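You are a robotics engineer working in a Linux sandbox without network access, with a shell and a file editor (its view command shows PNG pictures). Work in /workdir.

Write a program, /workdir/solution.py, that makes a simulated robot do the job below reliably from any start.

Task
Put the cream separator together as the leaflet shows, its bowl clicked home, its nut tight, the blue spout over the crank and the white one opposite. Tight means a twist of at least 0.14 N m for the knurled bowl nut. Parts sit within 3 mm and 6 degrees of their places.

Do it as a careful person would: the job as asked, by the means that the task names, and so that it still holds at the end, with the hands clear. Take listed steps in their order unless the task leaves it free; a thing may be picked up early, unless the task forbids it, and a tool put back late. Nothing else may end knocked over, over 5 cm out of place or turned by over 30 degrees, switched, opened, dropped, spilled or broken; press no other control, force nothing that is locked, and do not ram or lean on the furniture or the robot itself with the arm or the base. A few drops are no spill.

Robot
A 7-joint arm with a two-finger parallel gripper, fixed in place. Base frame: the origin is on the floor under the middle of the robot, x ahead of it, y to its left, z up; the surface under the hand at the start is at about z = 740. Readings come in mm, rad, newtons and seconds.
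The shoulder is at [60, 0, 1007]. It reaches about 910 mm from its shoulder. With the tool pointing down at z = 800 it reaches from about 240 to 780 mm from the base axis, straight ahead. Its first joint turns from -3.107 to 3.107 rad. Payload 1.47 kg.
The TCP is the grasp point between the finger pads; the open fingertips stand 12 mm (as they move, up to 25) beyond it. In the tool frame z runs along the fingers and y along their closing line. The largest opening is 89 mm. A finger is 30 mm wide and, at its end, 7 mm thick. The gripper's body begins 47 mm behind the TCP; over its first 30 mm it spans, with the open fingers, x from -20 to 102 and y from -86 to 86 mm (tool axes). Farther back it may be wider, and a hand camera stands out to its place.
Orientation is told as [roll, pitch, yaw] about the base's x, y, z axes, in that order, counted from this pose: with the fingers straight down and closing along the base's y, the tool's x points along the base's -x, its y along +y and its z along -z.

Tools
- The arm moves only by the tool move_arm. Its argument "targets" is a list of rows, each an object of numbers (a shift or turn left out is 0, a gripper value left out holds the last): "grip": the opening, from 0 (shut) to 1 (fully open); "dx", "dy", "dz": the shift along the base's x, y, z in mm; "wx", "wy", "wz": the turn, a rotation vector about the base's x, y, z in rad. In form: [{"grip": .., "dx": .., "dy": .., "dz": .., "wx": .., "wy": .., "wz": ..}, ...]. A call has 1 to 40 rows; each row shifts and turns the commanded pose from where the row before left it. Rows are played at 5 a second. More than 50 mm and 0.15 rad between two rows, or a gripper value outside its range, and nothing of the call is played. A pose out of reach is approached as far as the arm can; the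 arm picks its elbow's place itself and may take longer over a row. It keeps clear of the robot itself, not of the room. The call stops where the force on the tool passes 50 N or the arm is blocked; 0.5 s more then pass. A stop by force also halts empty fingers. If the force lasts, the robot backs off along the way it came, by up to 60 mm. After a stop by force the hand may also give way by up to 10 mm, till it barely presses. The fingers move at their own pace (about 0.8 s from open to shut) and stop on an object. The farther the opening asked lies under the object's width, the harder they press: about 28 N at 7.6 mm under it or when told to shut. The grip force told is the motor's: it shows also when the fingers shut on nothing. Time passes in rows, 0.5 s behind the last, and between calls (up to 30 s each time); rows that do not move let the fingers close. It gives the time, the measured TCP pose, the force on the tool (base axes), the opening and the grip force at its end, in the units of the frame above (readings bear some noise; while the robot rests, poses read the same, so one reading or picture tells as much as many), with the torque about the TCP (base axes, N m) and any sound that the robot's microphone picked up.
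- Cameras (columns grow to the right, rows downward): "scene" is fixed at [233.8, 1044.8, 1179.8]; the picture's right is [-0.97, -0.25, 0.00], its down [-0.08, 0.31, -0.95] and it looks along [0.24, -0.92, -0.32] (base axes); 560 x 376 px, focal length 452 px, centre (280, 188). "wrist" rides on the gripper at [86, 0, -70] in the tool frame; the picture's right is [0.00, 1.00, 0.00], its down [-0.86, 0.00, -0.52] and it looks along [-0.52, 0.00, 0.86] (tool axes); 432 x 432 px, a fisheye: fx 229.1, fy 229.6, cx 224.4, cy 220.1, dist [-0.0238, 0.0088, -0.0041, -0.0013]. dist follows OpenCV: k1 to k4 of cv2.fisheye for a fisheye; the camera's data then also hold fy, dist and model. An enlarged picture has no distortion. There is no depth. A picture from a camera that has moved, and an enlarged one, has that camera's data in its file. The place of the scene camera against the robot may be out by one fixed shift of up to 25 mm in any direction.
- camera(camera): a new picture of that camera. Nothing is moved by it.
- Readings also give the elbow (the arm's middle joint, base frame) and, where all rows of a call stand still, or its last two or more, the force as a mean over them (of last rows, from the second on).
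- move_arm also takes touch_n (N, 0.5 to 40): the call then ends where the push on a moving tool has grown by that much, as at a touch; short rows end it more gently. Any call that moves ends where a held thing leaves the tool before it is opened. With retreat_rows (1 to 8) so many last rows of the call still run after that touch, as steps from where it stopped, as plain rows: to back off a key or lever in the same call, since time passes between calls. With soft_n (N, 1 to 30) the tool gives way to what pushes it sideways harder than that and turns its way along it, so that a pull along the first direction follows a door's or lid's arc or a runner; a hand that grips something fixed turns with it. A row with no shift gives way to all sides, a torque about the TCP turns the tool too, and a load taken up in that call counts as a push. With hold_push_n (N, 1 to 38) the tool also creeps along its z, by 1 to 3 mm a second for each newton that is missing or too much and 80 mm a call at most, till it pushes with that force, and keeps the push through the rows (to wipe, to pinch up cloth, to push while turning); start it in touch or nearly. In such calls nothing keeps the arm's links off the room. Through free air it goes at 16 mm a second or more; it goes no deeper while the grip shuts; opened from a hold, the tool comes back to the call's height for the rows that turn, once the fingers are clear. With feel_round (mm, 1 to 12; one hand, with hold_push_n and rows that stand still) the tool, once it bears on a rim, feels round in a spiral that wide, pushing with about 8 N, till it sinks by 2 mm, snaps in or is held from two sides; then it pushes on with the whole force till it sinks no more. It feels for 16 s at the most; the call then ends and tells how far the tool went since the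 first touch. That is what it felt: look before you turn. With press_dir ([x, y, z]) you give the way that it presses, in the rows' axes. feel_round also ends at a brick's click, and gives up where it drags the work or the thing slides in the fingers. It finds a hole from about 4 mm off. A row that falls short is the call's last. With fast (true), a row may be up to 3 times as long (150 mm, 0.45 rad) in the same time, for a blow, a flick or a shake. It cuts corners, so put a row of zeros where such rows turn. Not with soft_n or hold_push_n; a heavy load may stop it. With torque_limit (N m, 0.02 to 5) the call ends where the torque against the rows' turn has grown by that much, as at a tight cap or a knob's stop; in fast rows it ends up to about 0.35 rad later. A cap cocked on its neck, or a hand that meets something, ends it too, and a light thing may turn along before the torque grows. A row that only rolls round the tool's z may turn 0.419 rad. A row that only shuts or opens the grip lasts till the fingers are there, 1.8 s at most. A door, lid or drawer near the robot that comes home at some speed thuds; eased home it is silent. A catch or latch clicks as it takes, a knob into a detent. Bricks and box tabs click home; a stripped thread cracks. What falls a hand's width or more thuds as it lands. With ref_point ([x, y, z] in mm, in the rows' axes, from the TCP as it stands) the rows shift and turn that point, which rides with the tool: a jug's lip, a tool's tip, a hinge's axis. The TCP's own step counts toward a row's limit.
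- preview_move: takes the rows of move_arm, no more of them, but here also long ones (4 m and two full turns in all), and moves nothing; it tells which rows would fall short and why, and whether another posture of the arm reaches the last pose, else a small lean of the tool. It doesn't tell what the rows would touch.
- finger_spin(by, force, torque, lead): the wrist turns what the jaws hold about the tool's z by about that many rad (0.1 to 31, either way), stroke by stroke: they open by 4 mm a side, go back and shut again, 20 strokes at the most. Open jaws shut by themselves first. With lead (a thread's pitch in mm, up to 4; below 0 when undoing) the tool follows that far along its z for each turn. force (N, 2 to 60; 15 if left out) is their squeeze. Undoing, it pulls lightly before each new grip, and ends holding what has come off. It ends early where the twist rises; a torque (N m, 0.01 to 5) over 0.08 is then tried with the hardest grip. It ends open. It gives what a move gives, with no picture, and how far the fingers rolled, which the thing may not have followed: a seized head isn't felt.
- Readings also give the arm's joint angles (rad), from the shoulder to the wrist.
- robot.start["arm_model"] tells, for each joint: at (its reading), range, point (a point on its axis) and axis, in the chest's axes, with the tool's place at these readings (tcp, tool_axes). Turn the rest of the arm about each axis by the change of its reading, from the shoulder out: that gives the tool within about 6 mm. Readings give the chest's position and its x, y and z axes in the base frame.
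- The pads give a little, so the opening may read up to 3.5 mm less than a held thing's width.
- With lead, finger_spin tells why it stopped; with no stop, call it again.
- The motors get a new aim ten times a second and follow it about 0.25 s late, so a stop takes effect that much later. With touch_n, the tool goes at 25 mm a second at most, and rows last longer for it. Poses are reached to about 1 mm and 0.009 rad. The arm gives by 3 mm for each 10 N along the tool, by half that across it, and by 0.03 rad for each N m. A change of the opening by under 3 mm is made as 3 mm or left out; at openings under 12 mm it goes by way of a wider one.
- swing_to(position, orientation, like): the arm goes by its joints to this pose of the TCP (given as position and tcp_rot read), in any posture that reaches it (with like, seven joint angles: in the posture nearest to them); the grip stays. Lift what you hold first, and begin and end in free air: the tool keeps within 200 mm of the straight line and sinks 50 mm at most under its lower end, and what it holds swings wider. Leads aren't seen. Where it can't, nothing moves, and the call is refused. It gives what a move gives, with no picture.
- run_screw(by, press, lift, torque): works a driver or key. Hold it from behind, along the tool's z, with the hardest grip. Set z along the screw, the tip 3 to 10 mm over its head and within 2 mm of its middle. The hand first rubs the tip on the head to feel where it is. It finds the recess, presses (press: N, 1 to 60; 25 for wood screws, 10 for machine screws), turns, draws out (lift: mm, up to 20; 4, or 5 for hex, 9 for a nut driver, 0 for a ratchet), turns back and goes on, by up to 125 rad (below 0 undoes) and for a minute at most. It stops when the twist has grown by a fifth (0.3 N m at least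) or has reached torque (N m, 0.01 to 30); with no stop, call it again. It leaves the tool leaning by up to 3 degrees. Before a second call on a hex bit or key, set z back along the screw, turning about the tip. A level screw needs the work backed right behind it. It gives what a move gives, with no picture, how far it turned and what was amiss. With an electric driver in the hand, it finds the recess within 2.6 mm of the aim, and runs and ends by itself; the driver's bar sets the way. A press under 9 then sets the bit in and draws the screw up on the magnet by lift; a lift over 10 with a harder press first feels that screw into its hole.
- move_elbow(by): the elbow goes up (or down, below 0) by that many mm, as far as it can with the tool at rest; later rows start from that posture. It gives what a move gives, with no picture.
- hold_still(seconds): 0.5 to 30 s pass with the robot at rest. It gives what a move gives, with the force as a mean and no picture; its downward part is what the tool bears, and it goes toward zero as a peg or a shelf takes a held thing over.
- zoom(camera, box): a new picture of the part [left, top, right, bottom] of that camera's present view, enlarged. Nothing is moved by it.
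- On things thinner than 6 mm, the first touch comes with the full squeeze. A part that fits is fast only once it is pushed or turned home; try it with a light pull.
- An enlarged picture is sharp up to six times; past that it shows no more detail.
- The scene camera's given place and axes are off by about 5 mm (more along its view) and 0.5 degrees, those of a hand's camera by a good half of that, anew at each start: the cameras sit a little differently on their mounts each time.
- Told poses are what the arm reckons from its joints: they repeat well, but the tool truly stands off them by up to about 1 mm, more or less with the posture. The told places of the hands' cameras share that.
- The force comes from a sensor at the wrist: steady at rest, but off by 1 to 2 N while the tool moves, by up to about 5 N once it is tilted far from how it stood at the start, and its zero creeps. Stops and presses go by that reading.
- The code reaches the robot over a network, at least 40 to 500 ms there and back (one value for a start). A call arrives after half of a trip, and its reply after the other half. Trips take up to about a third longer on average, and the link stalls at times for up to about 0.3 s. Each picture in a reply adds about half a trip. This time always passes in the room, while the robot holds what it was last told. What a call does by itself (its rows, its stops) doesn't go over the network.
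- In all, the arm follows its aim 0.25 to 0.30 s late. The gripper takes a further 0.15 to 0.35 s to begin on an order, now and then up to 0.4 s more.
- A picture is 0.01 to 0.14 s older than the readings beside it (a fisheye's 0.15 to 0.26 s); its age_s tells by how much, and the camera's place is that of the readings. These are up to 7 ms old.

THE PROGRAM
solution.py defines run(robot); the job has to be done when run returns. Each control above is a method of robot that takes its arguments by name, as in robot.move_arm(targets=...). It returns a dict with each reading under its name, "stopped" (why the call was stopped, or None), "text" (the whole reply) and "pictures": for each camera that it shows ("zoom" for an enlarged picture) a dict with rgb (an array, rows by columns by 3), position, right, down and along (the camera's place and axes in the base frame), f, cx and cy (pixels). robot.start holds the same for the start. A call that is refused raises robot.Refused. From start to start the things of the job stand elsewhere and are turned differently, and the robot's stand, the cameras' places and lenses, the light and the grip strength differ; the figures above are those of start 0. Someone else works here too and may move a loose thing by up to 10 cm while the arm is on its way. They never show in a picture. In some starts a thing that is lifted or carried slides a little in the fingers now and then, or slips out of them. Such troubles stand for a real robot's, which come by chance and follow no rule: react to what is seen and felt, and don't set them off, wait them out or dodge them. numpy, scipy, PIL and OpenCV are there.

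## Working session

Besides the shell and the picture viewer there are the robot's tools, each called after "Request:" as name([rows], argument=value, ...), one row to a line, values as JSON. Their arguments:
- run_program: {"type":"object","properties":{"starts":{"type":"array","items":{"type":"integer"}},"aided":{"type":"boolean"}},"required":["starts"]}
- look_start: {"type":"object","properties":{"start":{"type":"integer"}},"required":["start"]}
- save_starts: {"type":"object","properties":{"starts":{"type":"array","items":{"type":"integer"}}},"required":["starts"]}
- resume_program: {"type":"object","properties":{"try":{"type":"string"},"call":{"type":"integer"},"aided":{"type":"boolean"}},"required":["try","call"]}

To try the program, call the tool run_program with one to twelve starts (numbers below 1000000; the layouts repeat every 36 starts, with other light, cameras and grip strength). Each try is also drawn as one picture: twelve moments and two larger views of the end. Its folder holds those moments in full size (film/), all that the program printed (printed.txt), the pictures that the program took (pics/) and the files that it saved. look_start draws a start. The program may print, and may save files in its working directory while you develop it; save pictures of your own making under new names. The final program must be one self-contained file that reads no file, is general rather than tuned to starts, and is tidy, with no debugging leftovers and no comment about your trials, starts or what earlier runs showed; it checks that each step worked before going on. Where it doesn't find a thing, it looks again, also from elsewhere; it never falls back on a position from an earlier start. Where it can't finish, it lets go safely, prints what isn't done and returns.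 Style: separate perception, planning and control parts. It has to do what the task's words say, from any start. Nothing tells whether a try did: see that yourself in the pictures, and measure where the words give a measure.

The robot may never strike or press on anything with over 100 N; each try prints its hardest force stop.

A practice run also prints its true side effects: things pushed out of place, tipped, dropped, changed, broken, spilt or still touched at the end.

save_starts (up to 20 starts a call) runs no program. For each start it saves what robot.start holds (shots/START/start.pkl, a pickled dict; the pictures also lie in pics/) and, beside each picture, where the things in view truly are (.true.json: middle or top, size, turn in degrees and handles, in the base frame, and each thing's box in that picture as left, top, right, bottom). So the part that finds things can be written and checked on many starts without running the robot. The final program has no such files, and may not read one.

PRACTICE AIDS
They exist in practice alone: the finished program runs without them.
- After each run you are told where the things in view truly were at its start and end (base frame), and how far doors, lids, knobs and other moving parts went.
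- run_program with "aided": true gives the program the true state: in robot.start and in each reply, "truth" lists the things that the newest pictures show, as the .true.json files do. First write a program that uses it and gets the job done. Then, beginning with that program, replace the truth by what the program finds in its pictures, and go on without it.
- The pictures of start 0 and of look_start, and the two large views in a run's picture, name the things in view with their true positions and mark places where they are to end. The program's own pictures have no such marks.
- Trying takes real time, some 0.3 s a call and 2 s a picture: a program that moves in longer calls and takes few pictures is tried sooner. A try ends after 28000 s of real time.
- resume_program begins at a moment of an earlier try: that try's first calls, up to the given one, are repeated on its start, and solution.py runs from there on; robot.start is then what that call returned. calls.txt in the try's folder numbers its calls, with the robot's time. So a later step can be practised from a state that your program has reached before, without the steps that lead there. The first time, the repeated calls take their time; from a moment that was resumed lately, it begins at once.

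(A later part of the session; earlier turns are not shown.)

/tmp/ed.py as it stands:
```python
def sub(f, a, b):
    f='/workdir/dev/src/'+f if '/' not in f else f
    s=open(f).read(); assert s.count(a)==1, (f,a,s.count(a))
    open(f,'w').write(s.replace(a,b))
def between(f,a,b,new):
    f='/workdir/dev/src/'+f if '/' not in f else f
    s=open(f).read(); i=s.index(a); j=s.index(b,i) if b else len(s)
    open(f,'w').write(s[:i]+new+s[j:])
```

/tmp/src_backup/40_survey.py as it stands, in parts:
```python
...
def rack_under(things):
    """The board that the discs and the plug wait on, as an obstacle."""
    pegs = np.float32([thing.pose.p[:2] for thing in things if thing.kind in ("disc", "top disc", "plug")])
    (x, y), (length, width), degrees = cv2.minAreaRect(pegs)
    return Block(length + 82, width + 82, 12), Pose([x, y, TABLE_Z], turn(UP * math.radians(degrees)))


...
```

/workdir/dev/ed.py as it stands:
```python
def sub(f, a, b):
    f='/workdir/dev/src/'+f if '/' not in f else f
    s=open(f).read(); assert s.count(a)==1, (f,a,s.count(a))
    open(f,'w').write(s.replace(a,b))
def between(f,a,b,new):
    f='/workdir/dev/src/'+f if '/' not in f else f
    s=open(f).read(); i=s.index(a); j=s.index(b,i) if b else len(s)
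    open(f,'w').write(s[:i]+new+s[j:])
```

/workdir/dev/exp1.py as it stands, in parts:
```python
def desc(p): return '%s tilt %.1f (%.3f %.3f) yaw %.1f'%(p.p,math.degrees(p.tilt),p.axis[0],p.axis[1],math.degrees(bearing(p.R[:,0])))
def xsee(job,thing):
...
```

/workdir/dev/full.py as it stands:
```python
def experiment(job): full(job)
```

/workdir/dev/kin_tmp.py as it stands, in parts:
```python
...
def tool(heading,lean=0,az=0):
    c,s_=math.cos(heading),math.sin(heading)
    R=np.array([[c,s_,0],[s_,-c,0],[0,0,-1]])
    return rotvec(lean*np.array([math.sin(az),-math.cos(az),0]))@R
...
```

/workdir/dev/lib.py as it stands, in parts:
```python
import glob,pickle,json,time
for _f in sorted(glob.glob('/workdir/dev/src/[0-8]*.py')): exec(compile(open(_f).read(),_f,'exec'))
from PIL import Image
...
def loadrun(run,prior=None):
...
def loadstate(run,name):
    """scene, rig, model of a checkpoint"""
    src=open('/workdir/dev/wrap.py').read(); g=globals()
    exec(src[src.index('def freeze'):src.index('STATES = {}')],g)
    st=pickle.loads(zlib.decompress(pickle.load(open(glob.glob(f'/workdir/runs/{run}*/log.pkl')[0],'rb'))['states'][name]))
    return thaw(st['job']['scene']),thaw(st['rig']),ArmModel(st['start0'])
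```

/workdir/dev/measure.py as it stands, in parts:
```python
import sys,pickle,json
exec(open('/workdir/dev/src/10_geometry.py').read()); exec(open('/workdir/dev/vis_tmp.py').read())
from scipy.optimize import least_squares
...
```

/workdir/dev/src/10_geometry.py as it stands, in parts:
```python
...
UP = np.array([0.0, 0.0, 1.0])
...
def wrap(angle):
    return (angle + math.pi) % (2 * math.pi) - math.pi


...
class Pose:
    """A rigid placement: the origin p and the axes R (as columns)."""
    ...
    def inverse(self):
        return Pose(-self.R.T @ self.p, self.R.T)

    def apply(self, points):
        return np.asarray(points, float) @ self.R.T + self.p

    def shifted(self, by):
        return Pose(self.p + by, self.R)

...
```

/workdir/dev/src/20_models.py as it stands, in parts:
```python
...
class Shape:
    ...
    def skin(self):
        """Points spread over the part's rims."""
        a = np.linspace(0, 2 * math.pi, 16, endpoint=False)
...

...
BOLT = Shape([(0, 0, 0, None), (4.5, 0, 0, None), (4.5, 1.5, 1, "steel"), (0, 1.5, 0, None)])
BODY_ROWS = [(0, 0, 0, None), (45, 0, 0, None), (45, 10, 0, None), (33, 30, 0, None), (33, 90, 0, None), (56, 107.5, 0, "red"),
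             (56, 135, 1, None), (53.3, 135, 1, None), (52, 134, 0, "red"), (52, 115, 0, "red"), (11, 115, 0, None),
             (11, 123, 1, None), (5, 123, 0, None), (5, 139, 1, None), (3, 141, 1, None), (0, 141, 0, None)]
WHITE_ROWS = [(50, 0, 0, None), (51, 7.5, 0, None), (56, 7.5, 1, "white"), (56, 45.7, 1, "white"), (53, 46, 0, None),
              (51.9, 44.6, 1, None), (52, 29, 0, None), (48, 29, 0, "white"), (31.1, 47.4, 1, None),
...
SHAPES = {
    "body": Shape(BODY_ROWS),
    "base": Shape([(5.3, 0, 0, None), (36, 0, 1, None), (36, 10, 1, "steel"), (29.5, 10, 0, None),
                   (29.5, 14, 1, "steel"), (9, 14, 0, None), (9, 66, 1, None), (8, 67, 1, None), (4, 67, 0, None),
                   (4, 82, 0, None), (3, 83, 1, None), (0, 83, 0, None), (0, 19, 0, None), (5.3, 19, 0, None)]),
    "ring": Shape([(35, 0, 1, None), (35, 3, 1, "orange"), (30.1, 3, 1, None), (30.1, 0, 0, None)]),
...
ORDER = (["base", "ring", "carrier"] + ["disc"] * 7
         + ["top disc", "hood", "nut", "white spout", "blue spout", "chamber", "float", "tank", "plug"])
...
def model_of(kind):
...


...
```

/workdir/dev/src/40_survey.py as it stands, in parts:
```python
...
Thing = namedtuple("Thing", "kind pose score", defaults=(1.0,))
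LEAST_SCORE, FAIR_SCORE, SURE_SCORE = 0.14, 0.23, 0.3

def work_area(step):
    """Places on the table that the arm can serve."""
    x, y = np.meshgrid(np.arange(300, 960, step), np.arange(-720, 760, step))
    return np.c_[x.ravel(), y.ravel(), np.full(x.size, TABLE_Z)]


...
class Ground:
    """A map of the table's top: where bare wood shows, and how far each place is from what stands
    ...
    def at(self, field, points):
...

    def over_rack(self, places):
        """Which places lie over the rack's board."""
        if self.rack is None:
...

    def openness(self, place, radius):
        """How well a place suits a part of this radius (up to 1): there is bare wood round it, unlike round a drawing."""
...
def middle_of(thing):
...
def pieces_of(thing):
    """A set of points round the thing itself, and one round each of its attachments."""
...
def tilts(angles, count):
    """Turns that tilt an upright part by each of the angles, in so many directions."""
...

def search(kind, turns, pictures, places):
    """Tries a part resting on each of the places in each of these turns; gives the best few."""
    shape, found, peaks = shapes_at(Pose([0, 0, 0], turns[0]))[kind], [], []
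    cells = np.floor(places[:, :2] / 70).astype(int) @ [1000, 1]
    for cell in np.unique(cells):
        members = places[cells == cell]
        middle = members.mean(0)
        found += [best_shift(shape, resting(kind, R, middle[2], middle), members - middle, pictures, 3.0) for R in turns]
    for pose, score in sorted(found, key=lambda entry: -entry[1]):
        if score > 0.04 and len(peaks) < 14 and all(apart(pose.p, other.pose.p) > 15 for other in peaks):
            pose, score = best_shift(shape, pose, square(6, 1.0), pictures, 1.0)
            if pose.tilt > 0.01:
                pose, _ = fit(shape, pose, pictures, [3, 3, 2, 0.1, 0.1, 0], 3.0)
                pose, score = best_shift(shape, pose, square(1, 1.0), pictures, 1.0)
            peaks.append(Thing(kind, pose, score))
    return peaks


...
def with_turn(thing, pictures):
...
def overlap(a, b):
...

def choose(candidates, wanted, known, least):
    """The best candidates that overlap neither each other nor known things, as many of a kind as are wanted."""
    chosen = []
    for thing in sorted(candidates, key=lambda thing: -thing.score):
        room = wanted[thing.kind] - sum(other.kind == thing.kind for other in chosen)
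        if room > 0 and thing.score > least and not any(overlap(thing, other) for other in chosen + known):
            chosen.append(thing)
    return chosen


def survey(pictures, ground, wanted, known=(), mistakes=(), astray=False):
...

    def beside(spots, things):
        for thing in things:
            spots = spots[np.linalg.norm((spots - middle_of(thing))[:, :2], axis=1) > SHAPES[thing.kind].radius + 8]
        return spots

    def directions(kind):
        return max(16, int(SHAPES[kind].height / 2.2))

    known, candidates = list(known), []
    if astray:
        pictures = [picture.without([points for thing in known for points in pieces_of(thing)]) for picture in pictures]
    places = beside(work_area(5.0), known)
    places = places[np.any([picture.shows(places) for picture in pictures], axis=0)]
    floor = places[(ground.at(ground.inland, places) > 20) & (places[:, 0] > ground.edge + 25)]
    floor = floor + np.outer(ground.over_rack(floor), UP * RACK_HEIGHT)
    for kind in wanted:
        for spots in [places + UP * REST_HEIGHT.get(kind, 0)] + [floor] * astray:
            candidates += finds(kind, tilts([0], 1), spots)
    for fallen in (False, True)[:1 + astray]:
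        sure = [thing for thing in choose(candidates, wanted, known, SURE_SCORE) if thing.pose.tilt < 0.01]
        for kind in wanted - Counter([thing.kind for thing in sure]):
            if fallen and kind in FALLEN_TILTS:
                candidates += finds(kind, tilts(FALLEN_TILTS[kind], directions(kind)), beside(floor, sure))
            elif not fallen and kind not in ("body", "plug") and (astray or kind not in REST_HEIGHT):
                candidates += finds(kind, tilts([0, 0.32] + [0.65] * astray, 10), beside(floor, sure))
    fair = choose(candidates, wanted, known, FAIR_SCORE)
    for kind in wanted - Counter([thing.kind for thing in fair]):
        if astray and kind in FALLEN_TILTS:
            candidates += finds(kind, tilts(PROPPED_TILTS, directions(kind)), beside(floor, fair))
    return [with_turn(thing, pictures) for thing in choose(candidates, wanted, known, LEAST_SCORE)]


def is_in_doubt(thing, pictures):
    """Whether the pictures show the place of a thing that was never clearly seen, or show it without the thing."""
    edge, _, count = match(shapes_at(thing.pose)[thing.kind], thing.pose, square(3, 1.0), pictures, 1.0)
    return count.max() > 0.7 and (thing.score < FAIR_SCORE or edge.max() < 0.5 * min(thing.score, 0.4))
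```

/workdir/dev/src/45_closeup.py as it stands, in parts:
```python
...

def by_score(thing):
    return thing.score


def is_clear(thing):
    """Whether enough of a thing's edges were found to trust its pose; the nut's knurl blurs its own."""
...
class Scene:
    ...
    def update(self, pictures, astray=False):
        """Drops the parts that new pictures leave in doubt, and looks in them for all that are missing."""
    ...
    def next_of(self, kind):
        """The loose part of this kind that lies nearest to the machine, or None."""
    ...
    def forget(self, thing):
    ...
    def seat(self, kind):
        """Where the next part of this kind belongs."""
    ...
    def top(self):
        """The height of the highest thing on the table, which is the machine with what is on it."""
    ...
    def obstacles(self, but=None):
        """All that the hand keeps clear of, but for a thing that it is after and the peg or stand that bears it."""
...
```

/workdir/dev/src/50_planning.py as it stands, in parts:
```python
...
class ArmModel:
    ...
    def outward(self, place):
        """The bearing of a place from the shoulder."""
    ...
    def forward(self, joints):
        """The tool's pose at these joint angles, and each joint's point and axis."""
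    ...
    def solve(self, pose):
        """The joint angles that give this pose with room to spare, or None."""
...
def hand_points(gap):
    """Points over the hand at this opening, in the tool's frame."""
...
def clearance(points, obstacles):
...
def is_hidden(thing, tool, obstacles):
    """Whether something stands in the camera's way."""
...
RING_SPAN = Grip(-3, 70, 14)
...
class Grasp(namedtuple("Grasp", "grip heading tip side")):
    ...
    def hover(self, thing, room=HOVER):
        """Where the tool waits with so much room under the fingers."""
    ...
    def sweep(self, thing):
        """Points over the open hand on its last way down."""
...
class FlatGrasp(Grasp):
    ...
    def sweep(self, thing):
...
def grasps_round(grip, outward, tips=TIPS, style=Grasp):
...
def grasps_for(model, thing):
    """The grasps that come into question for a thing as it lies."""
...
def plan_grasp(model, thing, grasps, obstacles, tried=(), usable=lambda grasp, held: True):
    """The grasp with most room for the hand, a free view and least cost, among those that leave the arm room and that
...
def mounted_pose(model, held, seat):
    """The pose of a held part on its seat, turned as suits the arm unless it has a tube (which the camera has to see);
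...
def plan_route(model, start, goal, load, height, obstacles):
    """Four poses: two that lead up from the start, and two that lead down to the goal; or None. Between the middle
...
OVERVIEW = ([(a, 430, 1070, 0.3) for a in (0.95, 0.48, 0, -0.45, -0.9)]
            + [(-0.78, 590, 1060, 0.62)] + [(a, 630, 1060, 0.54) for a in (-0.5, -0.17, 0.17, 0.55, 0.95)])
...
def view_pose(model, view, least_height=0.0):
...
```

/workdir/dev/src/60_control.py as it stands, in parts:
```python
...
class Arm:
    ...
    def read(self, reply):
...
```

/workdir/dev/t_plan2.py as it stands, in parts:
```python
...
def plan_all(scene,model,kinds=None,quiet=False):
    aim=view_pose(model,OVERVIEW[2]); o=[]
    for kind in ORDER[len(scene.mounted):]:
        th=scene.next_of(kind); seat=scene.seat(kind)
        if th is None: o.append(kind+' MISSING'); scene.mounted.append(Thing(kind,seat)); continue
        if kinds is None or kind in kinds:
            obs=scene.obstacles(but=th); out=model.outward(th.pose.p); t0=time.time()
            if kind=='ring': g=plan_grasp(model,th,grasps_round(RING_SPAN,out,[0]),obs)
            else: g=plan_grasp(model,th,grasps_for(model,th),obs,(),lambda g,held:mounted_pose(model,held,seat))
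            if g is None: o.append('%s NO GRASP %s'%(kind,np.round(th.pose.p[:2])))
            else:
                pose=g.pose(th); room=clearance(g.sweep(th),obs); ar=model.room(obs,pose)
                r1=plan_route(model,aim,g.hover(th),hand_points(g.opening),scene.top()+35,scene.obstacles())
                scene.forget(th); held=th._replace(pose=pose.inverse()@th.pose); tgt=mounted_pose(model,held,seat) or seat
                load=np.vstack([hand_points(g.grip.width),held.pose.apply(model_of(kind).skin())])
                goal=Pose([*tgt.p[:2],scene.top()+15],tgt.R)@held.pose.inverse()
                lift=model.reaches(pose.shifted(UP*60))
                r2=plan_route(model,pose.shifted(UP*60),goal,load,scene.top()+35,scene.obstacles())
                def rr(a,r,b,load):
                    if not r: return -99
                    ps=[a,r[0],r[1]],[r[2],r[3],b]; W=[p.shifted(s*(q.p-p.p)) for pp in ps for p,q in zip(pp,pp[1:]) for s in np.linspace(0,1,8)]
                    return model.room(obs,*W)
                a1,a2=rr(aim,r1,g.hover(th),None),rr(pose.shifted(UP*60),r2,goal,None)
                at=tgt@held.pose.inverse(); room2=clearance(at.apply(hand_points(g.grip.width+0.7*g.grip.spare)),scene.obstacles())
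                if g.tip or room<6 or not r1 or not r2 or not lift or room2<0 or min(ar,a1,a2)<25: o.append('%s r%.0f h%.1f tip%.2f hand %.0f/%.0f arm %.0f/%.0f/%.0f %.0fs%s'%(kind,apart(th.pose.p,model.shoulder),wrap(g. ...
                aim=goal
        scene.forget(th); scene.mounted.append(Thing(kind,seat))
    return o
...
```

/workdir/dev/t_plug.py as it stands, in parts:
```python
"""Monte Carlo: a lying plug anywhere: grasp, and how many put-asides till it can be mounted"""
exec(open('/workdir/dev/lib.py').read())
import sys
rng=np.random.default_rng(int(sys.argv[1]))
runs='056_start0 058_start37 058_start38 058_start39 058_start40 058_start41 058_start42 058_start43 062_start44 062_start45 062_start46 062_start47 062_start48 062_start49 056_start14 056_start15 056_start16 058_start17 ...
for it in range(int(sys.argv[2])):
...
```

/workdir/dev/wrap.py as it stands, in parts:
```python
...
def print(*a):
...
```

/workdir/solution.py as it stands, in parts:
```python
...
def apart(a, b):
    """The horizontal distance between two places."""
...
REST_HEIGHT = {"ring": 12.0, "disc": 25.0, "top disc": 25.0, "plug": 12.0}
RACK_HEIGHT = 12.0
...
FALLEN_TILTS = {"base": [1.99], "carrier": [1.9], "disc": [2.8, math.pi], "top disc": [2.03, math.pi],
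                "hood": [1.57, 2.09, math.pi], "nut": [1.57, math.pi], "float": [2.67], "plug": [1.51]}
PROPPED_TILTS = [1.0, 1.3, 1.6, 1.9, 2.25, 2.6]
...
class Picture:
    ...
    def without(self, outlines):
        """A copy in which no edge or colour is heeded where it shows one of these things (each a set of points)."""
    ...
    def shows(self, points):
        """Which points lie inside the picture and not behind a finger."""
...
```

```bash
cd /workdir; cat > dev/t_plan4.py <<'E'
"""all normal plans on the known layouts"""
import sys
src=open('/workdir/dev/lib.py').read()
if len(sys.argv)>1: src=src.replace('/workdir/dev/src',sys.argv[1])
exec(src)
runs='056_start0 058_start37 058_start38 058_start39 058_start40 058_start41 058_start42 058_start43 062_start44 062_start45 062_start46 062_start47 062_start48 062_start49 056_start14 056_start15 056_start16 058_start17 058_start18 058_start19'.split()
def swing_room(model,r,load,obs):
    if r is None: return -99
    a,b=model.solve(r[1]),model.solve(r[2])
    return clearance(np.vstack([model.forward(a+s*(b-a))[0].apply(load) for s in np.linspace(0,1,25)]),obs[:-1])
for run in runs:
    scene,rig,model=loadstate(run,'ready'); aim=view_pose(model,OVERVIEW[2]); t=time.time()
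    for kind in ORDER:
        th=scene.next_of(kind); seat=scene.seat(kind)
        if th is None: scene.mounted.append(Thing(kind,seat)); continue
        obs=scene.obstacles(but=th); out=model.outward(th.pose.p)
        if kind=='ring': g=plan_grasp(model,th,grasps_round(RING_SPAN,out,[0]),obs)
        else: g=plan_grasp(model,th,grasps_for(model,th),obs,(),lambda g,held:mounted_pose(model,held,seat))
        if g is None: print(run,kind,'NO GRASP')
        else:
            pose=g.pose(th); room=clearance(g.sweep(th),obs)
            l1=hand_points(g.opening); r1=plan_route(model,aim,g.hover(th),l1,scene.top()+35,scene.obstacles()); s1=swing_room(model,r1,l1,scene.obstacles())
            scene.forget(th); held=th._replace(pose=pose.inverse()@th.pose); tgt=mounted_pose(model,held,seat) or seat
            load=np.vstack([hand_points(g.grip.width),held.pose.apply(model_of(kind).skin())])
            goal=Pose([*tgt.p[:2],scene.top()+15],tgt.R)@held.pose.inverse()
            r2=plan_route(model,pose.shifted(UP*60),goal,load,scene.top()+35,scene.obstacles()); s2=swing_room(model,r2,load,scene.obstacles())
            print(run,kind,len(scene.mounted),'rel %.2f tip %.2f side %d room %.0f | swing %.0f %.0f z %s %s'%(wrap(g.heading-out),g.tip,g.side,min(room,30),s1,s2,r1 and int(r1[1].p[2]),r2 and int(r2[1].p[2])),flush=True)
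            aim=goal
        scene.forget(th); scene.mounted.append(Thing(kind,seat))
    print(run,'%.0fs'%(time.time()-t),file=sys.stderr)
E
python3 dev/t_plan4.py > /tmp/new.txt 2>/tmp/e_new & python3 dev/t_plan4.py /tmp/src_bak_070 > /tmp/old.txt 2>/tmp/e_old; wait; tail -3 /tmp/e_new /tmp/e_old; diff /tmp/old.txt /tmp/new.txt | grep '^[<>]' | sort -k2,4 -s | head -70; awk -F'swing' '{split($2,a," "); m=a[1]<a[2]?a[1]:a[2]; print m}' /tmp/new.txt | sort -n | head -12 | tr '\n' ' '
```

```text
Still running in the background as job /tmp/bash_jobs.1000/41bd0b30f6cb (pid 14204).
```

```bash
cat /tmp/bash_jobs.1000/41bd0b30f6cb/stdout | cut -c1-150; tail -n 4 /tmp/e_new;  tail -n 4 /tmp/e_old
```

```text
26 29 30 30 31 31 32 32 33 33 33 33 
056_start16 35s
058_start17 39s
058_start18 37s
058_start19 40s
056_start16 34s
058_start17 36s
058_start18 33s
058_start19 36s
```

```bash
cd /workdir; wc -l /tmp/old.txt /tmp/new.txt; cmp /tmp/old.txt /tmp/new.txt; cat > /tmp/t5.py <<'E'
exec(open('/workdir/dev/lib.py').read())
scene,rig,model=loadstate('071_start73','9')
_,pics=loadrun('071_start73')
(_,kind),P,R,share,wp,wR=pics[99].items[0]
scene.forget(scene.next_of(kind)); th=Thing(kind,Pose(wp,wR)); scene.loose.append(th); obs=scene.obstacles(but=th)
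print(is_hidden(th,pics[99].tool,obs))
tried=[]
for k in range(3):
    g=plan_grasp(model,th,grasps_for(model,th),obs,tried,lambda g,held:mounted_pose(model,held,scene.seat(kind)))
    print(g,is_hidden(th,g.hover(th),obs),clearance(g.sweep(th),obs)); tried.append(g.pose(th))
scene,rig,model=loadstate('071_start72','17')
_,pics=loadrun('071_start72')
a,b=pics[190],pics[191]
(_,kind),P,R,*_=a.items[0]; held=a.tool.inverse()@Pose(P,R)
scene.forget(scene.next_of('plug'))
load=np.vstack([held.apply(SHAPES['plug'].skin()),hand_points(21.6)]); obs=scene.obstacles()
r=plan_route(model,a.tool,b.tool,load,scene.top()+35,obs); print([p.p for p in r])
ja,jb=model.solve(r[1]),model.solve(r[2]); print([int(clearance(model.forward(ja+s*(jb-ja))[0].apply(load),obs)) for s in np.linspace(0,1,13)])
E
python3 /tmp/t5.py; sed -n '/INJECTED plug/,$p' runs/071_start74/trace.txt | grep -v "^ #.*\(swing\|move_\|picture\)" | cut -c1-170;  sed -n '/call 771/,$p' runs/071_start72/trace.txt | grep  "GRASP\|SEE\|LOST" | cut -c1-170
```

```text
  380 /tmp/old.txt
  380 /tmp/new.txt
  760 total
True
Grasp(grip=Grip(tips=13.5, width=31, spare=14, wall=0.0, slope=0.0), heading=np.float64(2.337250532243103), tip=-0.45, side=0) False 12.979216825692935
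Grasp(grip=Grip(tips=13.5, width=31, spare=14, wall=0.0, slope=0.0), heading=np.float64(0.08725053224310314), tip=0.6, side=0) False 8.63974709874231
Grasp(grip=Grip(tips=13.5, width=31, spare=14, wall=0.0, slope=0.0), heading=np.float64(-0.6627494677568968), tip=0.75, side=0) False 17.95402104116072
[array([ 391.89, -331.02, 1169.7 ]), array([ 391.89, -331.02, 1169.7 ]), array([ 530.34,   18.76, 1244.29]), array([ 530.34,   18.76, 1244.29])]
[215, 218, 193, 171, 156, 131, 101, 75, 57, 51, 59, 79, 106]
! INJECTED plug [579.5, 126.0, 1116.5]
! LOST plug [ 579.5  126.  1116.5] ['set_on', 'lower_onto', 'bring_over', 'travel', 'check_hold'] call 653
! OFF plug [-0.15 -0.25  0.79] tilt 0.2 yaw 0.0 share 0.00
! OFF plug [-0.08  0.56 -1.11] tilt 0.6 yaw -0.0 share 0.00
SURVEY {'plug': 1} -> plug [462 160   1] t78 0.26
GRASP plug FallenGrasp heading 6.02 (out 0.38) tip 0.90 side -1
SEE plug [463.36 160.96 742.05] tilt 78.7 yaw 35.7 moved [1.37 1.21 1.46] share 0.92
SEE plug [463.81 161.59 743.37] tilt 78.6 yaw 35.5 moved [0.45 0.63 1.32] share 0.91
HELD plug d [-0.49 -0.27 -0.82] w [-0.26 -0.76  0.32] share 0.88 world [463.51 162.67 804.02] tilt 79.3 yaw 37.1
! LOST plug [ 517.84 -318.32  746.62] ['set_on', 'lower_onto', 'target_on'] call 686
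SURVEY {'plug': 1} -> plug [ 517 -319    0] t82 0.35
GRASP plug FallenGrasp heading -1.27 (out -0.61) tip 0.81 side 1
SEE plug [ 516.81 -317.83  745.67] tilt 86.5 yaw 106.7 moved [-0.03  1.6   5.3 ] share 0.86
GRASP plug FallenGrasp heading -1.28 (out -0.61) tip 0.90 side 1
SEE plug [ 516.77 -318.    745.67] tilt 86.5 yaw 106.7 moved [-0.04 -0.17 -0.  ] share 0.87
SEE plug [ 517.04 -318.2   745.67] tilt 86.5 yaw 106.6 moved [ 0.27 -0.2  -0.  ] share 0.83
HELD plug d [-0.81  0.13 -0.31] w [-0.1  -0.35  0.07] share 0.95 world [ 517.01 -318.18  805.6 ] tilt 86.2 yaw 106.9
 #711 hold_ {'seconds': 0.5} t1275 [486.4, -218.4, 1124.3] F [-0.4, 0.6, -0.5] T [0.0, -0.03, 0.01] gap 21.6 27.6 mean force: [-0.39, 0.51, -0.46]
HELD plug d [-0.16  0.01  0.05] w [ 0.02 -0.25 -0.02] share 0.91 world [ 580.69    1.2  1073.67] tilt 0.3 yaw -88.0
HELD plug d [ 0.07  0.01 -0.12] w [-0.   -0.06  0.  ] share 0.93 world [ 581.07    1.25 1010.6 ] tilt 0.3 yaw -88.0
HELD plug d [ 0.02  0.01 -0.1 ] w [ 0.01 -0.1  -0.01] share 0.93 world [ 579.85    0.19 1010.34] tilt 0.4 yaw -88.0
HELD plug d [-0.1  -0.01 -0.  ] w [-0.   -0.14  0.  ] share 0.92 world [ 580.21    0.46 1009.98] tilt 0.2 yaw -88.0
ON plug [-0.04 -0.16 -0.2 ] tilt 0.4 yaw 0.0 share 0.90
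 #727 hold_ {'seconds': 0.5} t1298 [579.6, 17.6, 1148.8] F [-0.5, 0.3, 0.7] T [0.01, -0.07, 0.03] gap 34.4 0.0 mean force: [-0.49, 0.26, 0.68]
== checkpoint 18 call 727
! done
! LOST plug [ 438.8 -217.   810. ] ['set_on', 'pick_up', 'shift', 'move', 'check_hold'] call 771
GRASP plug FallenGrasp heading -1.69 (out -0.71) tip -0.27 side 1
SEE plug [ 427.69 -311.58  745.67] tilt 86.5 yaw 83.1 moved [1.07 0.69 4.49] share 0.86
GRASP plug FallenGrasp heading -1.69 (out -0.70) tip -0.27 side 1
SEE plug [ 427.69 -311.67  745.67] tilt 86.5 yaw 83.2 moved [-0.   -0.09  0.  ] share 0.86
SEE plug [ 427.19 -311.11  745.67] tilt 86.5 yaw 83.2 moved [-0.5   0.56  0.  ] share 0.79
! LOST plug [ 468.88 -400.75  745.61] ['set_on', 'lower_onto', 'target_on'] call 799
GRASP plug FallenGrasp heading -0.78 (out -0.77) tip 0.36 side 1
SEE plug [ 469.96 -401.49  745.67] tilt 86.5 yaw 135.3 moved [-1.86  1.61  1.91] share 0.86
SEE plug [ 469.84 -401.3   745.67] tilt 86.5 yaw 135.5 moved [-0.11  0.19 -0.  ] share 0.79
! LOST plug [ 404.2 -335.9 1128.4] ['set_on', 'lower_onto', 'target_on', 'put_aside', 'travel', 'check_hold'] call 818
GRASP plug FallenGrasp heading -0.78 (out -0.77) tip 0.45 side 1
SEE plug [ 483.81 -413.11  745.67] tilt 86.5 yaw 135.5 moved [-0.46 -0.02 -0.01] share 0.81
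SEE plug [ 483.9  -413.36  745.67] tilt 86.5 yaw 135.7 moved [ 0.09 -0.25 -0.  ] share 0.80
! LOST plug [ 469.16 -400.46  745.61] ['set_on', 'lower_onto', 'target_on'] call 841
GRASP plug FallenGrasp heading -0.78 (out -0.77) tip -0.27 side 1
SEE plug [ 470.37 -400.61  745.67] tilt 86.5 yaw 135.5 moved [-1.86  1.81  2.77] share 0.89
SEE plug [ 470.37 -400.81  745.67] tilt 86.5 yaw 135.6 moved [-0.   -0.21 -0.  ] share 0.80
! LOST plug [ 469.16 -400.55  745.65] ['set_on', 'lower_onto', 'target_on'] call 865
GRASP plug FallenGrasp heading -0.77 (out -0.77) tip 0.27 side 1
SEE plug [ 470.43 -400.9   745.67] tilt 86.5 yaw 135.7 moved [-1.87  1.87  2.35] share 0.86
SEE plug [ 472.94 -403.95  745.67] tilt 86.5 yaw 135.4 moved [ 2.52 -3.06 -0.  ] share 0.74
! LOST plug [ 470.43 -400.9   745.67] ['set_on', 'pick_up', 'reach_round'] call 879
GRASP plug FallenGrasp heading -0.78 (out -0.77) tip 0.90 side 1
SEE plug [ 470.01 -401.26  745.67] tilt 86.5 yaw 135.7 moved [-2.93  2.69 -0.  ] share 0.93
SEE plug [ 470.36 -401.49  745.67] tilt 86.5 yaw 135.6 moved [ 0.34 -0.23  0.  ] share 0.92
! LOST plug [ 468.95 -400.7   745.62] ['set_on', 'lower_onto', 'target_on'] call 903
GRASP plug FallenGrasp heading -0.82 (out -0.77) tip -0.72 side 1
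SEE plug [ 474.59 -398.6   746.54] tilt 87.0 yaw 40.6 moved [-1.67  1.93  3.27] share 0.90
SEE plug [ 474.22 -398.51  746.4 ] tilt 87.1 yaw 40.6 moved [-0.37  0.1  -0.14] share 0.84
! LOST plug [ 469.2  -400.59  746.34] ['set_on', 'lower_onto', 'target_on'] call 931
```

```bash
cd /workdir; cp -r dev/src /tmp/src_bak_071; cat > /tmp/e1.py <<'E'
exec(open('/workdir/dev/ed.py').read())
between('40_survey.py','def choose(candidates','def is_in_doubt','''def beside(spots, things):
    """The spots that none of the things covers."""
    for thing in things:
        spots = spots[np.linalg.norm((spots - middle_of(thing))[:, :2], axis=1) > SHAPES[thing.kind].radius + 8]
    return spots


class Finds:
    """The candidates that some pictures give for the wanted things (a count for each kind), beside the known ones."""

    def __init__(self, pictures, ground, wanted, known, mistakes):
        self.pictures, self.ground, self.wanted, self.known, self.mistakes = pictures, ground, wanted, list(known), mistakes
        self.candidates = []
        places = beside(work_area(5.0), known)
        self.places = places[np.any([picture.shows(places) for picture in pictures], axis=0)]
        floor = self.places[(ground.at(ground.inland, self.places) > 20) & (self.places[:, 0] > ground.edge + 25)]
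        self.floor = floor + np.outer(ground.over_rack(floor), UP * RACK_HEIGHT)

    def gather(self, kind, turns, spots):
        """Searches the spots. A find counts for less where a close look has proved one like it to be a mistake."""
        for thing in search(kind, turns, self.pictures, spots):
            doubts = sum(other.kind == kind and apart(other.pose.p, thing.pose.p) < 15 for other in self.mistakes)
            weight = 0.7 ** doubts * self.ground.openness(middle_of(thing), SHAPES[kind].radius)
            self.candidates.append(thing._replace(score=thing.score * weight))

    def best(self, least):
        """The best candidates that overlap neither each other nor known things, as many of a kind as are wanted."""
        chosen = []
        for thing in sorted(self.candidates, key=by_score, reverse=True):
            room = self.wanted[thing.kind] - sum(other.kind == thing.kind for other in chosen)
            if room > 0 and thing.score > least and not any(overlap(thing, other) for other in chosen + self.known):
                chosen.append(thing)
        return chosen

    def lacking(self, least, most_tilt=math.inf):
        """The kinds that no find of this score and tilt accounts for, each with the floor that such finds leave free."""
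        settled = [thing for thing in self.best(least) if thing.pose.tilt < most_tilt]
        return [(kind, beside(self.floor, settled)) for kind in self.wanted - Counter(thing.kind for thing in settled)]


def survey(pictures, ground, wanted, known=(), mistakes=(), astray=False):
    """Finds the wanted things in the pictures. Till it is clearly seen, a part is looked for as it waits,
    then leaning on something, and if it is astray also fallen over or propped up anyhow."""
    if astray:
        pictures = [picture.without([points for thing in known for points in pieces_of(thing)]) for picture in pictures]
    finds = Finds(pictures, ground, wanted, known, mistakes)
    for kind in wanted:
        for spots in [finds.places + UP * REST_HEIGHT.get(kind, 0)] + [finds.floor] * astray:
            finds.gather(kind, tilts([0], 1), spots)
    for kind, spots in finds.lacking(SURE_SCORE, 0.01):
        if kind not in ("body", "plug") and (astray or kind not in REST_HEIGHT):
            finds.gather(kind, tilts([0, 0.32] + [0.65] * astray, 10), spots)
    if astray:
        for kind, spots in finds.lacking(SURE_SCORE, 0.01):
            if kind in FALLEN_TILTS:
                finds.gather(kind, fallen_turns(kind, FALLEN_TILTS[kind]), spots)
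        for kind, spots in finds.lacking(FAIR_SCORE):
            if kind in FALLEN_TILTS:
                finds.gather(kind, fallen_turns(kind, PROPPED_TILTS), spots)
    return [with_turn(thing, pictures) for thing in finds.best(LEAST_SCORE)]


''')
sub('40_survey.py','''def search(kind, turns''','''def fallen_turns(kind, angles):
    """The same for a fallen part; the longer it is, the more directions it takes."""
    return tilts(angles, max(16, int(SHAPES[kind].height / 2.2)))


def search(kind, turns''')
sub('45_closeup.py','''def by_score(thing):
    return thing.score


''','')
sub('40_survey.py','''def work_area(step):''','''def by_score(thing):
    return thing.score


def work_area(step):''')
E
python3 /tmp/e1.py; cat > /tmp/t6.py <<'E'
import sys
src=open('/workdir/dev/lib.py').read()
if len(sys.argv)>1: src=src.replace('/workdir/dev/src',sys.argv[1])
exec(src)
rig,pics=loadrun('071_start74')
scene,_,model=loadstate('071_start74','ready')
r=survey(pics[:11],Ground(pics[:11]),Counter(ORDER),[scene.body])
for t in r: print(t.kind,t.pose.p,'%.3f %.3f'%(t.pose.tilt,t.score))
scene,_,model=loadstate('071_start73','9'); rig,pics=loadrun('071_start73')
scene.forget(scene.next_of('top disc')); scene.update(pics[97:99],astray=True); t=scene.next_of('top disc'); print(t.pose.p,t.score)
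E
python3 /tmp/t6.py > /tmp/a.txt & python3 /tmp/t6.py /tmp/src_bak_071 > /tmp/b.txt; wait; cmp /tmp/a.txt /tmp/b.txt; tail -n 3 /tmp/a.txt
python3 dev/build.py final; cat > /tmp/unused.py <<'E'
import ast,re,collections
s=open('/workdir/solution.py').read(); t=ast.parse(s)
names=collections.Counter(n.id for n in ast.walk(t) if isinstance(n,ast.Name) and isinstance(n.ctx,ast.Load))+collections.Counter(n.attr for n in ast.walk(t) if isinstance(n,ast.Attribute) and isinstance(n.ctx,ast.Load))
for n in ast.walk(t):
    if isinstance(n,(ast.FunctionDef,ast.ClassDef)) and not names[n.name] and not n.name.startswith('__'): print('unused def',n.name)
    if isinstance(n,ast.Name) and isinstance(n.ctx,ast.Store) and not names[n.id] and n.id!='_': print('unused',n.id,n.lineno)
    if isinstance(n,ast.Attribute) and isinstance(n.ctx,ast.Store) and not names[n.attr]: print('unused attr',n.attr,n.lineno)
    if isinstance(n,ast.FunctionDef):
        loads={m.id for m in ast.walk(n) if isinstance(m,ast.Name) and isinstance(m.ctx,ast.Load)}
        for m in ast.walk(n):
            if isinstance(m,ast.Name) and isinstance(m.ctx,ast.Store) and m.id not in loads and m.id!='_': print('local',n.name,m.id)
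        for a in n.args.args:
            if a.arg not in loads and a.arg!='self': print('arg',n.name,a.arg)
print([(i+1,len(l)) for i,l in enumerate(s.split('\n')) if len(l)>124]); print(len(s.split('\n')))
E
python3 /tmp/unused.py; head -c 600 solution.py
```

```text
disc [613. 433. 765.] 0.000 0.350
carrier [498.11  15.05 746.35] 0.272 0.255
[518.51 160.75 766.46] 0.4978159981436303
unused def run
arg cost thing
arg serves_to_mount kind
arg serves_to_mount kind
[(236, 127), (947, 125)]
2133
import copy
import math
import time
from collections import Counter, namedtuple

import cv2
import numpy as np
from scipy.spatial.transform import Rotation

# ======================================================================== geometry
# Lengths are in mm, angles in rad, forces in N; places are in the robot's base frame.

UP = np.array([0.0, 0.0, 1.0])
TOOL_DOWN = np.diag([-1.0, 1.0, -1.0])


def turn(vector):
    return Rotation.from_rotvec(vector).as_matrix()


def turn_vector(matrix):
    return Rotation.from_matrix(matrix).as_rotvec()


def unit(v):
    return v / np.maximum(np.linalg
```

```bash
cd /workdir; cat > /tmp/e1.py <<'E'
exec(open('/workdir/dev/ed.py').read())
sub('10_geometry.py','''import copy
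import math''','''"""Puts the cream separator together with one arm and its wrist camera.

Perception fits the parts' turned profiles to pictures, planning chooses grasps and ways that keep clear of
what was seen, and control mounts one part after the other, checking each by sight and by touch.
"""

import copy
import math''')
sub('20_models.py','''BODY_ROWS = [(0, 0, 0, None), (45, 0, 0, None), (45, 10, 0, None), (33, 30, 0, None), (33, 90, 0, None), (56, 107.5, 0, "red"),
             (56, 135, 1, None), (53.3, 135, 1, None), (52, 134, 0, "red"), (52, 115, 0, "red"), (11, 115, 0, None),
             (11, 123, 1, None), (5, 123, 0, None), (5, 139, 1, None), (3, 141, 1, None), (0, 141, 0, None)]''',
'''BODY_ROWS = [(0, 0, 0, None), (45, 0, 0, None), (45, 10, 0, None), (33, 30, 0, None), (33, 90, 0, None),
             (56, 107.5, 0, "red"), (56, 135, 1, None), (53.3, 135, 1, None), (52, 134, 0, "red"), (52, 115, 0, "red"),
             (11, 115, 0, None), (11, 123, 1, None), (5, 123, 0, None), (5, 139, 1, None), (3, 141, 1, None),
             (0, 141, 0, None)]''')
E
python3 /tmp/e1.py; python3 dev/build.py final; sed -n 954p solution.py; awk 'length>122' solution.py; python3 dev/build.py dev dev/full.py
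```

```text
    """A thing that seems to lean a little, set upright (turned as plain) on the table or its holder if that fits as well."""
        self.pictures, self.ground, self.wanted, self.known, self.mistakes = pictures, ground, wanted, list(known), mistakes
        """Tries the poses under all the shifts and gives the clearest fit that the first, or the likeliest few, lead to."""
    """A thing that seems to lean a little, set upright (turned as plain) on the table or its holder if that fits as well."""
    usable (given the part in the tool's frame) accepts; or None. One like a pose that was tried before counts for less."""
        reply = self.call(self.robot.swing_to, position=goal.p.tolist(), orientation=angles.tolist(), like=joints.tolist())
```

Request:
run_program(starts=[20,21,22,23,24,25])

```text
start 20: the program ran to its end; ended at 1089 s after 586 calls; force stops 0; side effects: none; picture: runs/072_start20/film.png
truly, at the start (base frame, mm): bowl ring middle [406.0, 306.0, 753.0], turned -60.0 degrees; disc carrier middle [706.0, 7.0, 762.0], turned 125.0 degrees; separator disc middle [508.0, 501.0, 771.0], turned -89.0 degrees; separator disc middle [510.0, 431.0, 771.0], turned -89.0 degrees; separator disc middle [511.0, 361.0, 771.0], turned -89.0 degrees; separator disc middle [513.0, 291.0, 771.0], turned -89.0 degrees; separator disc middle [592.0, 503.0, 771.0], turned -89.0 degrees; separator disc middle [594.0, 433.0, 771.0], turned -89.0 degrees; separator disc middle [595.0, 363.0, 771.0], turned -89.0 degrees; top disc middle [597.0, 293.0, 777.0], turned -89.0 degrees; bowl hood middle [357.0, 146.0, 768.0], turned -174.0 degrees; skim milk spout middle [429.0, -199.0, 764.0], turned -175.0 degrees; cream spout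 middle [474.0, -393.0, 756.0], turned -147.0 degrees; float chamber middle [636.0, -149.0, 763.0], turned -152.0 degrees; milk float middle [664.0, 122.0, 750.0], turned 18.0 degrees; milk tank middle [675.0, -371.0, 784.0], turned 91.0 degrees
truly, at the end (base frame, mm): skim milk spout middle [529.0, 85.0, 892.0], turned -91.0 degrees; cream spout middle [529.0, 15.0, 922.0], turned -92.0 degrees; float chamber middle [530.0, 50.0, 955.0], turned -132.0 degrees; milk tank middle [530.0, 50.0, 1015.0], turned 142.0 degrees; tap plug middle [530.0, 50.0, 1035.0], turned -105.0 degrees; separator crank middle [530.0, -42.0, 774.0], turned to 0.0 degrees (shut 0.0, open 360.0)
truly, parts that move: separator crank turns from 0 (shut) to 360 (open) degrees: 0 at the start, 0 to 0 on the way, 0 at the end
! done

start 21: the program ran to its end; ended at 1112 s after 593 calls; force stops 0; side effects: none; picture: runs/072_start21/film.png
truly, at the start (base frame, mm): bowl ring middle [351.0, 224.0, 753.0], turned -79.0 degrees; disc carrier middle [754.0, 238.0, 762.0], turned -16.0 degrees; separator disc middle [558.0, 392.0, 771.0], turned -102.0 degrees; separator disc middle [543.0, 323.0, 771.0], turned -102.0 degrees; separator disc middle [529.0, 255.0, 771.0], turned -102.0 degrees; separator disc middle [515.0, 186.0, 771.0], turned -102.0 degrees; separator disc middle [640.0, 375.0, 771.0], turned -102.0 degrees; separator disc middle [626.0, 306.0, 771.0], turned -102.0 degrees; separator disc middle [611.0, 238.0, 771.0], turned -102.0 degrees; top disc middle [597.0, 169.0, 777.0], turned -102.0 degrees; bowl hood middle [369.0, 67.0, 768.0], turned 45.0 degrees; skim milk spout middle [427.0, -266.0, 764.0], turned -169.0 degrees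; cream spout middle [436.0, -482.0, 756.0], turned 179.0 degrees; float chamber middle [620.0, -256.0, 763.0], turned 93.0 degrees; milk float middle [675.0, -51.0, 750.0], turned -126.0 degrees; milk tank middle [651.0, -426.0, 784.0], turned 172.0 degrees
truly, at the end (base frame, mm): skim milk spout middle [533.0, -15.0, 892.0], turned -94.0 degrees; cream spout middle [527.0, -84.0, 922.0], turned -94.0 degrees; float chamber middle [530.0, -50.0, 955.0], turned 126.0 degrees; milk tank middle [530.0, -50.0, 1015.0], turned -129.0 degrees; tap plug middle [529.0, -51.0, 1035.0], turned -133.0 degrees
! LOST hood [368.33  66.49 740.  ] ['set_on', 'pick_up', 'reach_round', 'see'] call 367
! done

start 22: the program ran to its end; ended at 1320 s after 703 calls; force stops 0; side effects: none; picture: runs/072_start22/film.png
truly, at the start (base frame, mm): bowl ring middle [334.0, 298.0, 753.0], turned -62.0 degrees; disc carrier middle [366.0, 498.0, 762.0], turned -9.0 degrees; separator disc middle [486.0, 508.0, 771.0], turned -93.0 degrees; separator disc middle [482.0, 438.0, 771.0], turned -93.0 degrees; separator disc middle [479.0, 369.0, 771.0], turned -93.0 degrees; separator disc middle [475.0, 299.0, 771.0], turned -93.0 degrees; separator disc middle [570.0, 504.0, 771.0], turned -93.0 degrees; separator disc middle [566.0, 434.0, 771.0], turned -93.0 degrees; separator disc middle [563.0, 364.0, 771.0], turned -93.0 degrees; top disc middle [559.0, 294.0, 777.0], turned -93.0 degrees; bowl hood middle [710.0, 359.0, 768.0], turned -78.0 degrees; skim milk spout middle [323.0, -74.0, 764.0], turned -98.0 degrees; cream spout middle [345.0, -317.0, 756.0], turned 156.0 degrees; float chamber middle [587.0, -153.0, 763.0], turned -89.0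 degrees; milk float middle [744.0, 243.0, 750.0], turned -148.0 degrees; milk tank middle [564.0, -343.0, 784.0], turned 104.0 degrees
truly, at the end (base frame, mm): bowl ring middle [480.0, 51.0, 874.0], turned 41.0 degrees; bowl hood middle [480.0, 50.0, 904.0], turned -98.0 degrees; skim milk spout middle [323.0, -74.0, 764.0], turned -98.0 degrees; cream spout middle [345.0, -317.0, 756.0], turned 156.0 degrees; float chamber middle [587.0, -153.0, 763.0], turned -89.0 degrees; milk float middle [744.0, 243.0, 750.0], turned -148.0 degrees; milk tank middle [564.0, -343.0, 784.0], turned 104.0 degrees; tap plug middle [556.0, 225.0, 804.0], turned -93.0 degrees; bowl bottom middle [480.0, 50.0, 904.0], turned 34.0 degrees; knurled bowl nut middle [281.0, 455.0, 747.0], turned -62.0 degrees; disc holder middle [521.0, 366.0, 760.0], turned -93.0 degrees; ring holder middle [333.0, 301.0, 747.0], turned -61.0 degrees
! missing {'nut': 1}
! LOST ring [ 477.4   53.7 1010.6] ['set_on', 'lay_ring', 'bring_over', 'travel', 'check_hold'] call 128
! OFF ring [-1.12  2.5   5.43] tilt 1.8 yaw 0.0 share 0.55
! OFF ring [-0.15  1.09 -0.16] tilt 4.9 yaw -0.0 share 0.51
! SLID ring d [ 0.31 -0.4   3.02] w [2.58 3.74 0.2 ] share 0.80 world [475.9  154.03 803.34] tilt 5.7 yaw -0.0
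! LOST ring [348.15 284.47 751.34] ['set_on', 'lay_ring', 'target_on'] call 164
! LOST nut [300.32 455.07 754.46] ['set_on', 'pick_up', 'hover_over', 'see'] call 474
! LOST nut [ 883.19 -403.14  752.15] ['set_on', 'pick_up', 'hover_over', 'go_over'] call 535
! LOST nut [ 881.96 -435.36  752.21] ['set_on', 'pick_up', 'hover_over', 'go_over'] call 591
! LOST nut [625.94 726.54 756.89] ['set_on', 'pick_up', 'hover_over', 'go_over'] call 647
! FAILED nut <run_path>.Trouble: the nut is not to be seen where the hand can get at it call 703

start 23: the program ran to its end; ended at 972 s after 530 calls; force stops 0; side effects: sep chamber is still touched; picture: runs/072_start23/film.png
truly, at the start (base frame, mm): bowl ring middle [502.0, 189.0, 753.0], turned -96.0 degrees; disc carrier middle [466.0, -97.0, 762.0], turned -23.0 degrees; separator disc middle [608.0, 403.0, 771.0], turned -90.0 degrees; separator disc middle [608.0, 333.0, 771.0], turned -90.0 degrees; separator disc middle [608.0, 263.0, 771.0], turned -90.0 degrees; separator disc middle [608.0, 193.0, 771.0], turned -90.0 degrees; separator disc middle [692.0, 403.0, 771.0], turned -90.0 degrees; separator disc middle [692.0, 333.0, 771.0], turned -90.0 degrees; separator disc middle [692.0, 263.0, 771.0], turned -90.0 degrees; top disc middle [692.0, 193.0, 777.0], turned -90.0 degrees; bowl hood middle [794.0, 279.0, 768.0], turned 154.0 degrees; skim milk spout middle [558.0, -249.0, 764.0], turned -174.0 degrees; cream spout middle [577.0, -454.0, 756.0], turned 101.0 degrees; float chamber middle [756.0, -59.0, 763.0], turned -49.0 degrees; milk float middle [821.0, 151.0, 750.0], turned 125.0 degrees; milk tank middle [757.0, -342.0, 784.0], turned -91.0 degrees
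truly, at the end (base frame, mm): skim milk spout middle [628.0, -15.0, 892.0], turned -89.0 degrees; cream spout middle [630.0, -85.0, 922.0], turned -90.0 degrees; float chamber middle [756.0, -59.0, 821.0], turned -48.0 degrees; milk float middle [821.0, 151.0, 750.0], turned 125.0 degrees; milk tank middle [757.0, -342.0, 784.0], turned -91.0 degrees; tap plug middle [691.0, 123.0, 804.0], turned -90.0 degrees; knurled bowl nut middle [630.0, -50.0, 940.0], turned -20.0 degrees; leaflet middle [958.0, -139.0, 873.0], turned -92.0 degrees; separator crank middle [630.0, -142.0, 774.0], turned to 0.0 degrees (shut 0.0, open 360.0); disc holder middle [650.0, 263.0, 760.0], turned -90.0 degrees; ring holder middle [502.0, 193.0, 747.0], turned -96.0 degrees
truly, parts that move: separator crank turns from 0 (shut) to 360 (open) degrees: 0 at the start, 0 to 0 on the way, 0 at the end
! SLID ring d [-0.03 -1.28 -1.48] w [ 4.44  0.5  -0.2 ] share 0.95 world [504.26 204.56 811.52] tilt 12.0 yaw -0.2
! SLID white spout d [-0.95  2.46  0.68] w [-0.98 -0.38  0.01] share 0.80 world [ 522.39 -254.07  799.05] tilt 0.9 yaw 6.1
! LOST blue spout [ 584.28 -487.98  740.  ] ['set_on', 'pick_up', 'reach_round', 'see'] call 482
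! FAILED chamber <run_path>.Trouble: the arm finds no way to a place call 530

start 24: the program ran to its end; ended at 1208 s after 623 calls; force stops 0; side effects: none; picture: runs/072_start24/film.png
truly, at the start (base frame, mm): bowl ring middle [496.0, 266.0, 753.0], turned -66.0 degrees; disc carrier middle [524.0, 465.0, 762.0], turned -53.0 degrees; separator disc middle [603.0, 445.0, 771.0], turned -90.0 degrees; separator disc middle [603.0, 375.0, 771.0], turned -90.0 degrees; separator disc middle [603.0, 305.0, 771.0], turned -90.0 degrees; separator disc middle [603.0, 235.0, 771.0], turned -90.0 degrees; separator disc middle [687.0, 445.0, 771.0], turned -90.0 degrees; separator disc middle [687.0, 375.0, 771.0], turned -90.0 degrees; separator disc middle [687.0, 305.0, 771.0], turned -90.0 degrees; top disc middle [687.0, 235.0, 777.0], turned -90.0 degrees; bowl hood middle [805.0, 380.0, 768.0], turned -80.0 degrees; skim milk spout middle [544.0, -169.0, 764.0], turned 96.0 degrees; cream spout middle [525.0, -422.0, 756.0], turned 114.0 degrees; float chamber middle [728.0, -203.0, 763.0], turned -166.0 degrees; milk float middle [782.0, 23.0, 750.0], turned -71.0 degrees; milk tank middle [719.0, -415.0, 784.0], turned -94.0 degrees
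truly, at the end (base frame, mm): skim milk spout middle [629.0, 33.0, 892.0], turned -89.0 degrees; cream spout middle [629.0, -35.0, 922.0], turned -93.0 degrees; float chamber middle [629.0, 0.0, 955.0], turned -150.0 degrees; milk tank middle [630.0, -1.0, 1015.0], turned -65.0 degrees; tap plug middle [630.0, 0.0, 1035.0], turned -25.0 degrees
! SLID ring d [-0.07 -0.95 -1.13] w [ 4.7   0.03 -0.01] share 0.92 world [486.68 284.87 811.78] tilt 11.8 yaw 0.5
! LOST nut [509.64 566.26 740.  ] ['set_on', 'pick_up', 'reach_round', 'see'] call 406
! SLID blue spout d [-2.14 -1.77 -0.04] w [ 0.09 -0.11  0.02] share 0.76 world [ 536.88 -455.25  799.84] tilt 0.2 yaw 114.0
! OFF plug [ 0.09 -0.45 -2.68] tilt 1.2 yaw -0.0 share 0.87
! done

start 25: the program ran to its end; ended at 1374 s after 687 calls; force stops 0; side effects: none; picture: runs/072_start25/film.png
truly, at the start (base frame, mm): bowl ring middle [307.0, 310.0, 753.0], turned -108.0 degrees; disc carrier middle [518.0, -20.0, 762.0], turned 130.0 degrees; separator disc middle [437.0, 578.0, 771.0], turned -86.0 degrees; separator disc middle [442.0, 508.0, 771.0], turned -86.0 degrees; separator disc middle [447.0, 438.0, 771.0], turned -86.0 degrees; separator disc middle [452.0, 368.0, 771.0], turned -86.0 degrees; separator disc middle [521.0, 583.0, 771.0], turned -86.0 degrees; separator disc middle [526.0, 514.0, 771.0], turned -86.0 degrees; separator disc middle [531.0, 444.0, 771.0], turned -86.0 degrees; top disc middle [536.0, 374.0, 777.0], turned -86.0 degrees; bowl hood middle [318.0, 467.0, 768.0], turned -73.0 degrees; skim milk spout middle [351.0, -90.0, 764.0], turned 42.0 degrees; cream spout middle [318.0, -355.0, 756.0], turned -39.0 degrees; float chamber middle [627.0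, 134.0, 763.0], turned 4.0 degrees; milk float middle [699.0, 286.0, 750.0], turned -109.0 degrees; milk tank middle [541.0, -311.0, 784.0], turned -173.0 degrees
truly, at the end (base frame, mm): skim milk spout middle [483.0, 134.0, 892.0], turned -93.0 degrees; cream spout middle [480.0, 66.0, 922.0], turned -90.0 degrees; float chamber middle [479.0, 100.0, 955.0], turned -9.0 degrees; milk tank middle [478.0, 99.0, 1015.0], turned -127.0 degrees; tap plug middle [479.0, 100.0, 1035.0], turned -105.0 degrees; separator crank middle [480.0, 8.0, 774.0], turned to 0.0 degrees (shut 0.0, open 360.0)
truly, parts that move: separator crank turns from 0 (shut) to 360 (open) degrees: 0 at the start, 0 to 0 on the way, 0 at the end
! LOST carrier [767.79 556.2  747.61] ['set_on', 'pick_up', 'hover_over', 'go_over'] call 116
! LOST carrier [750.64 585.16 767.14] ['set_on', 'pick_up', 'hover_over', 'go_over'] call 181
! SLID white spout d [-1.79 -2.06  0.44] w [ 1.13 -0.24  0.  ] share 0.74 world [377.36 -67.07 799.82] tilt 1.3 yaw -136.8
! OFF blue spout [ 0.25  1.   -0.43] tilt 1.4 yaw 2.0 share 0.00
! LOST blue spout [479.03  99.6  906.  ] ['note_on_machine'] call 577
! done
```

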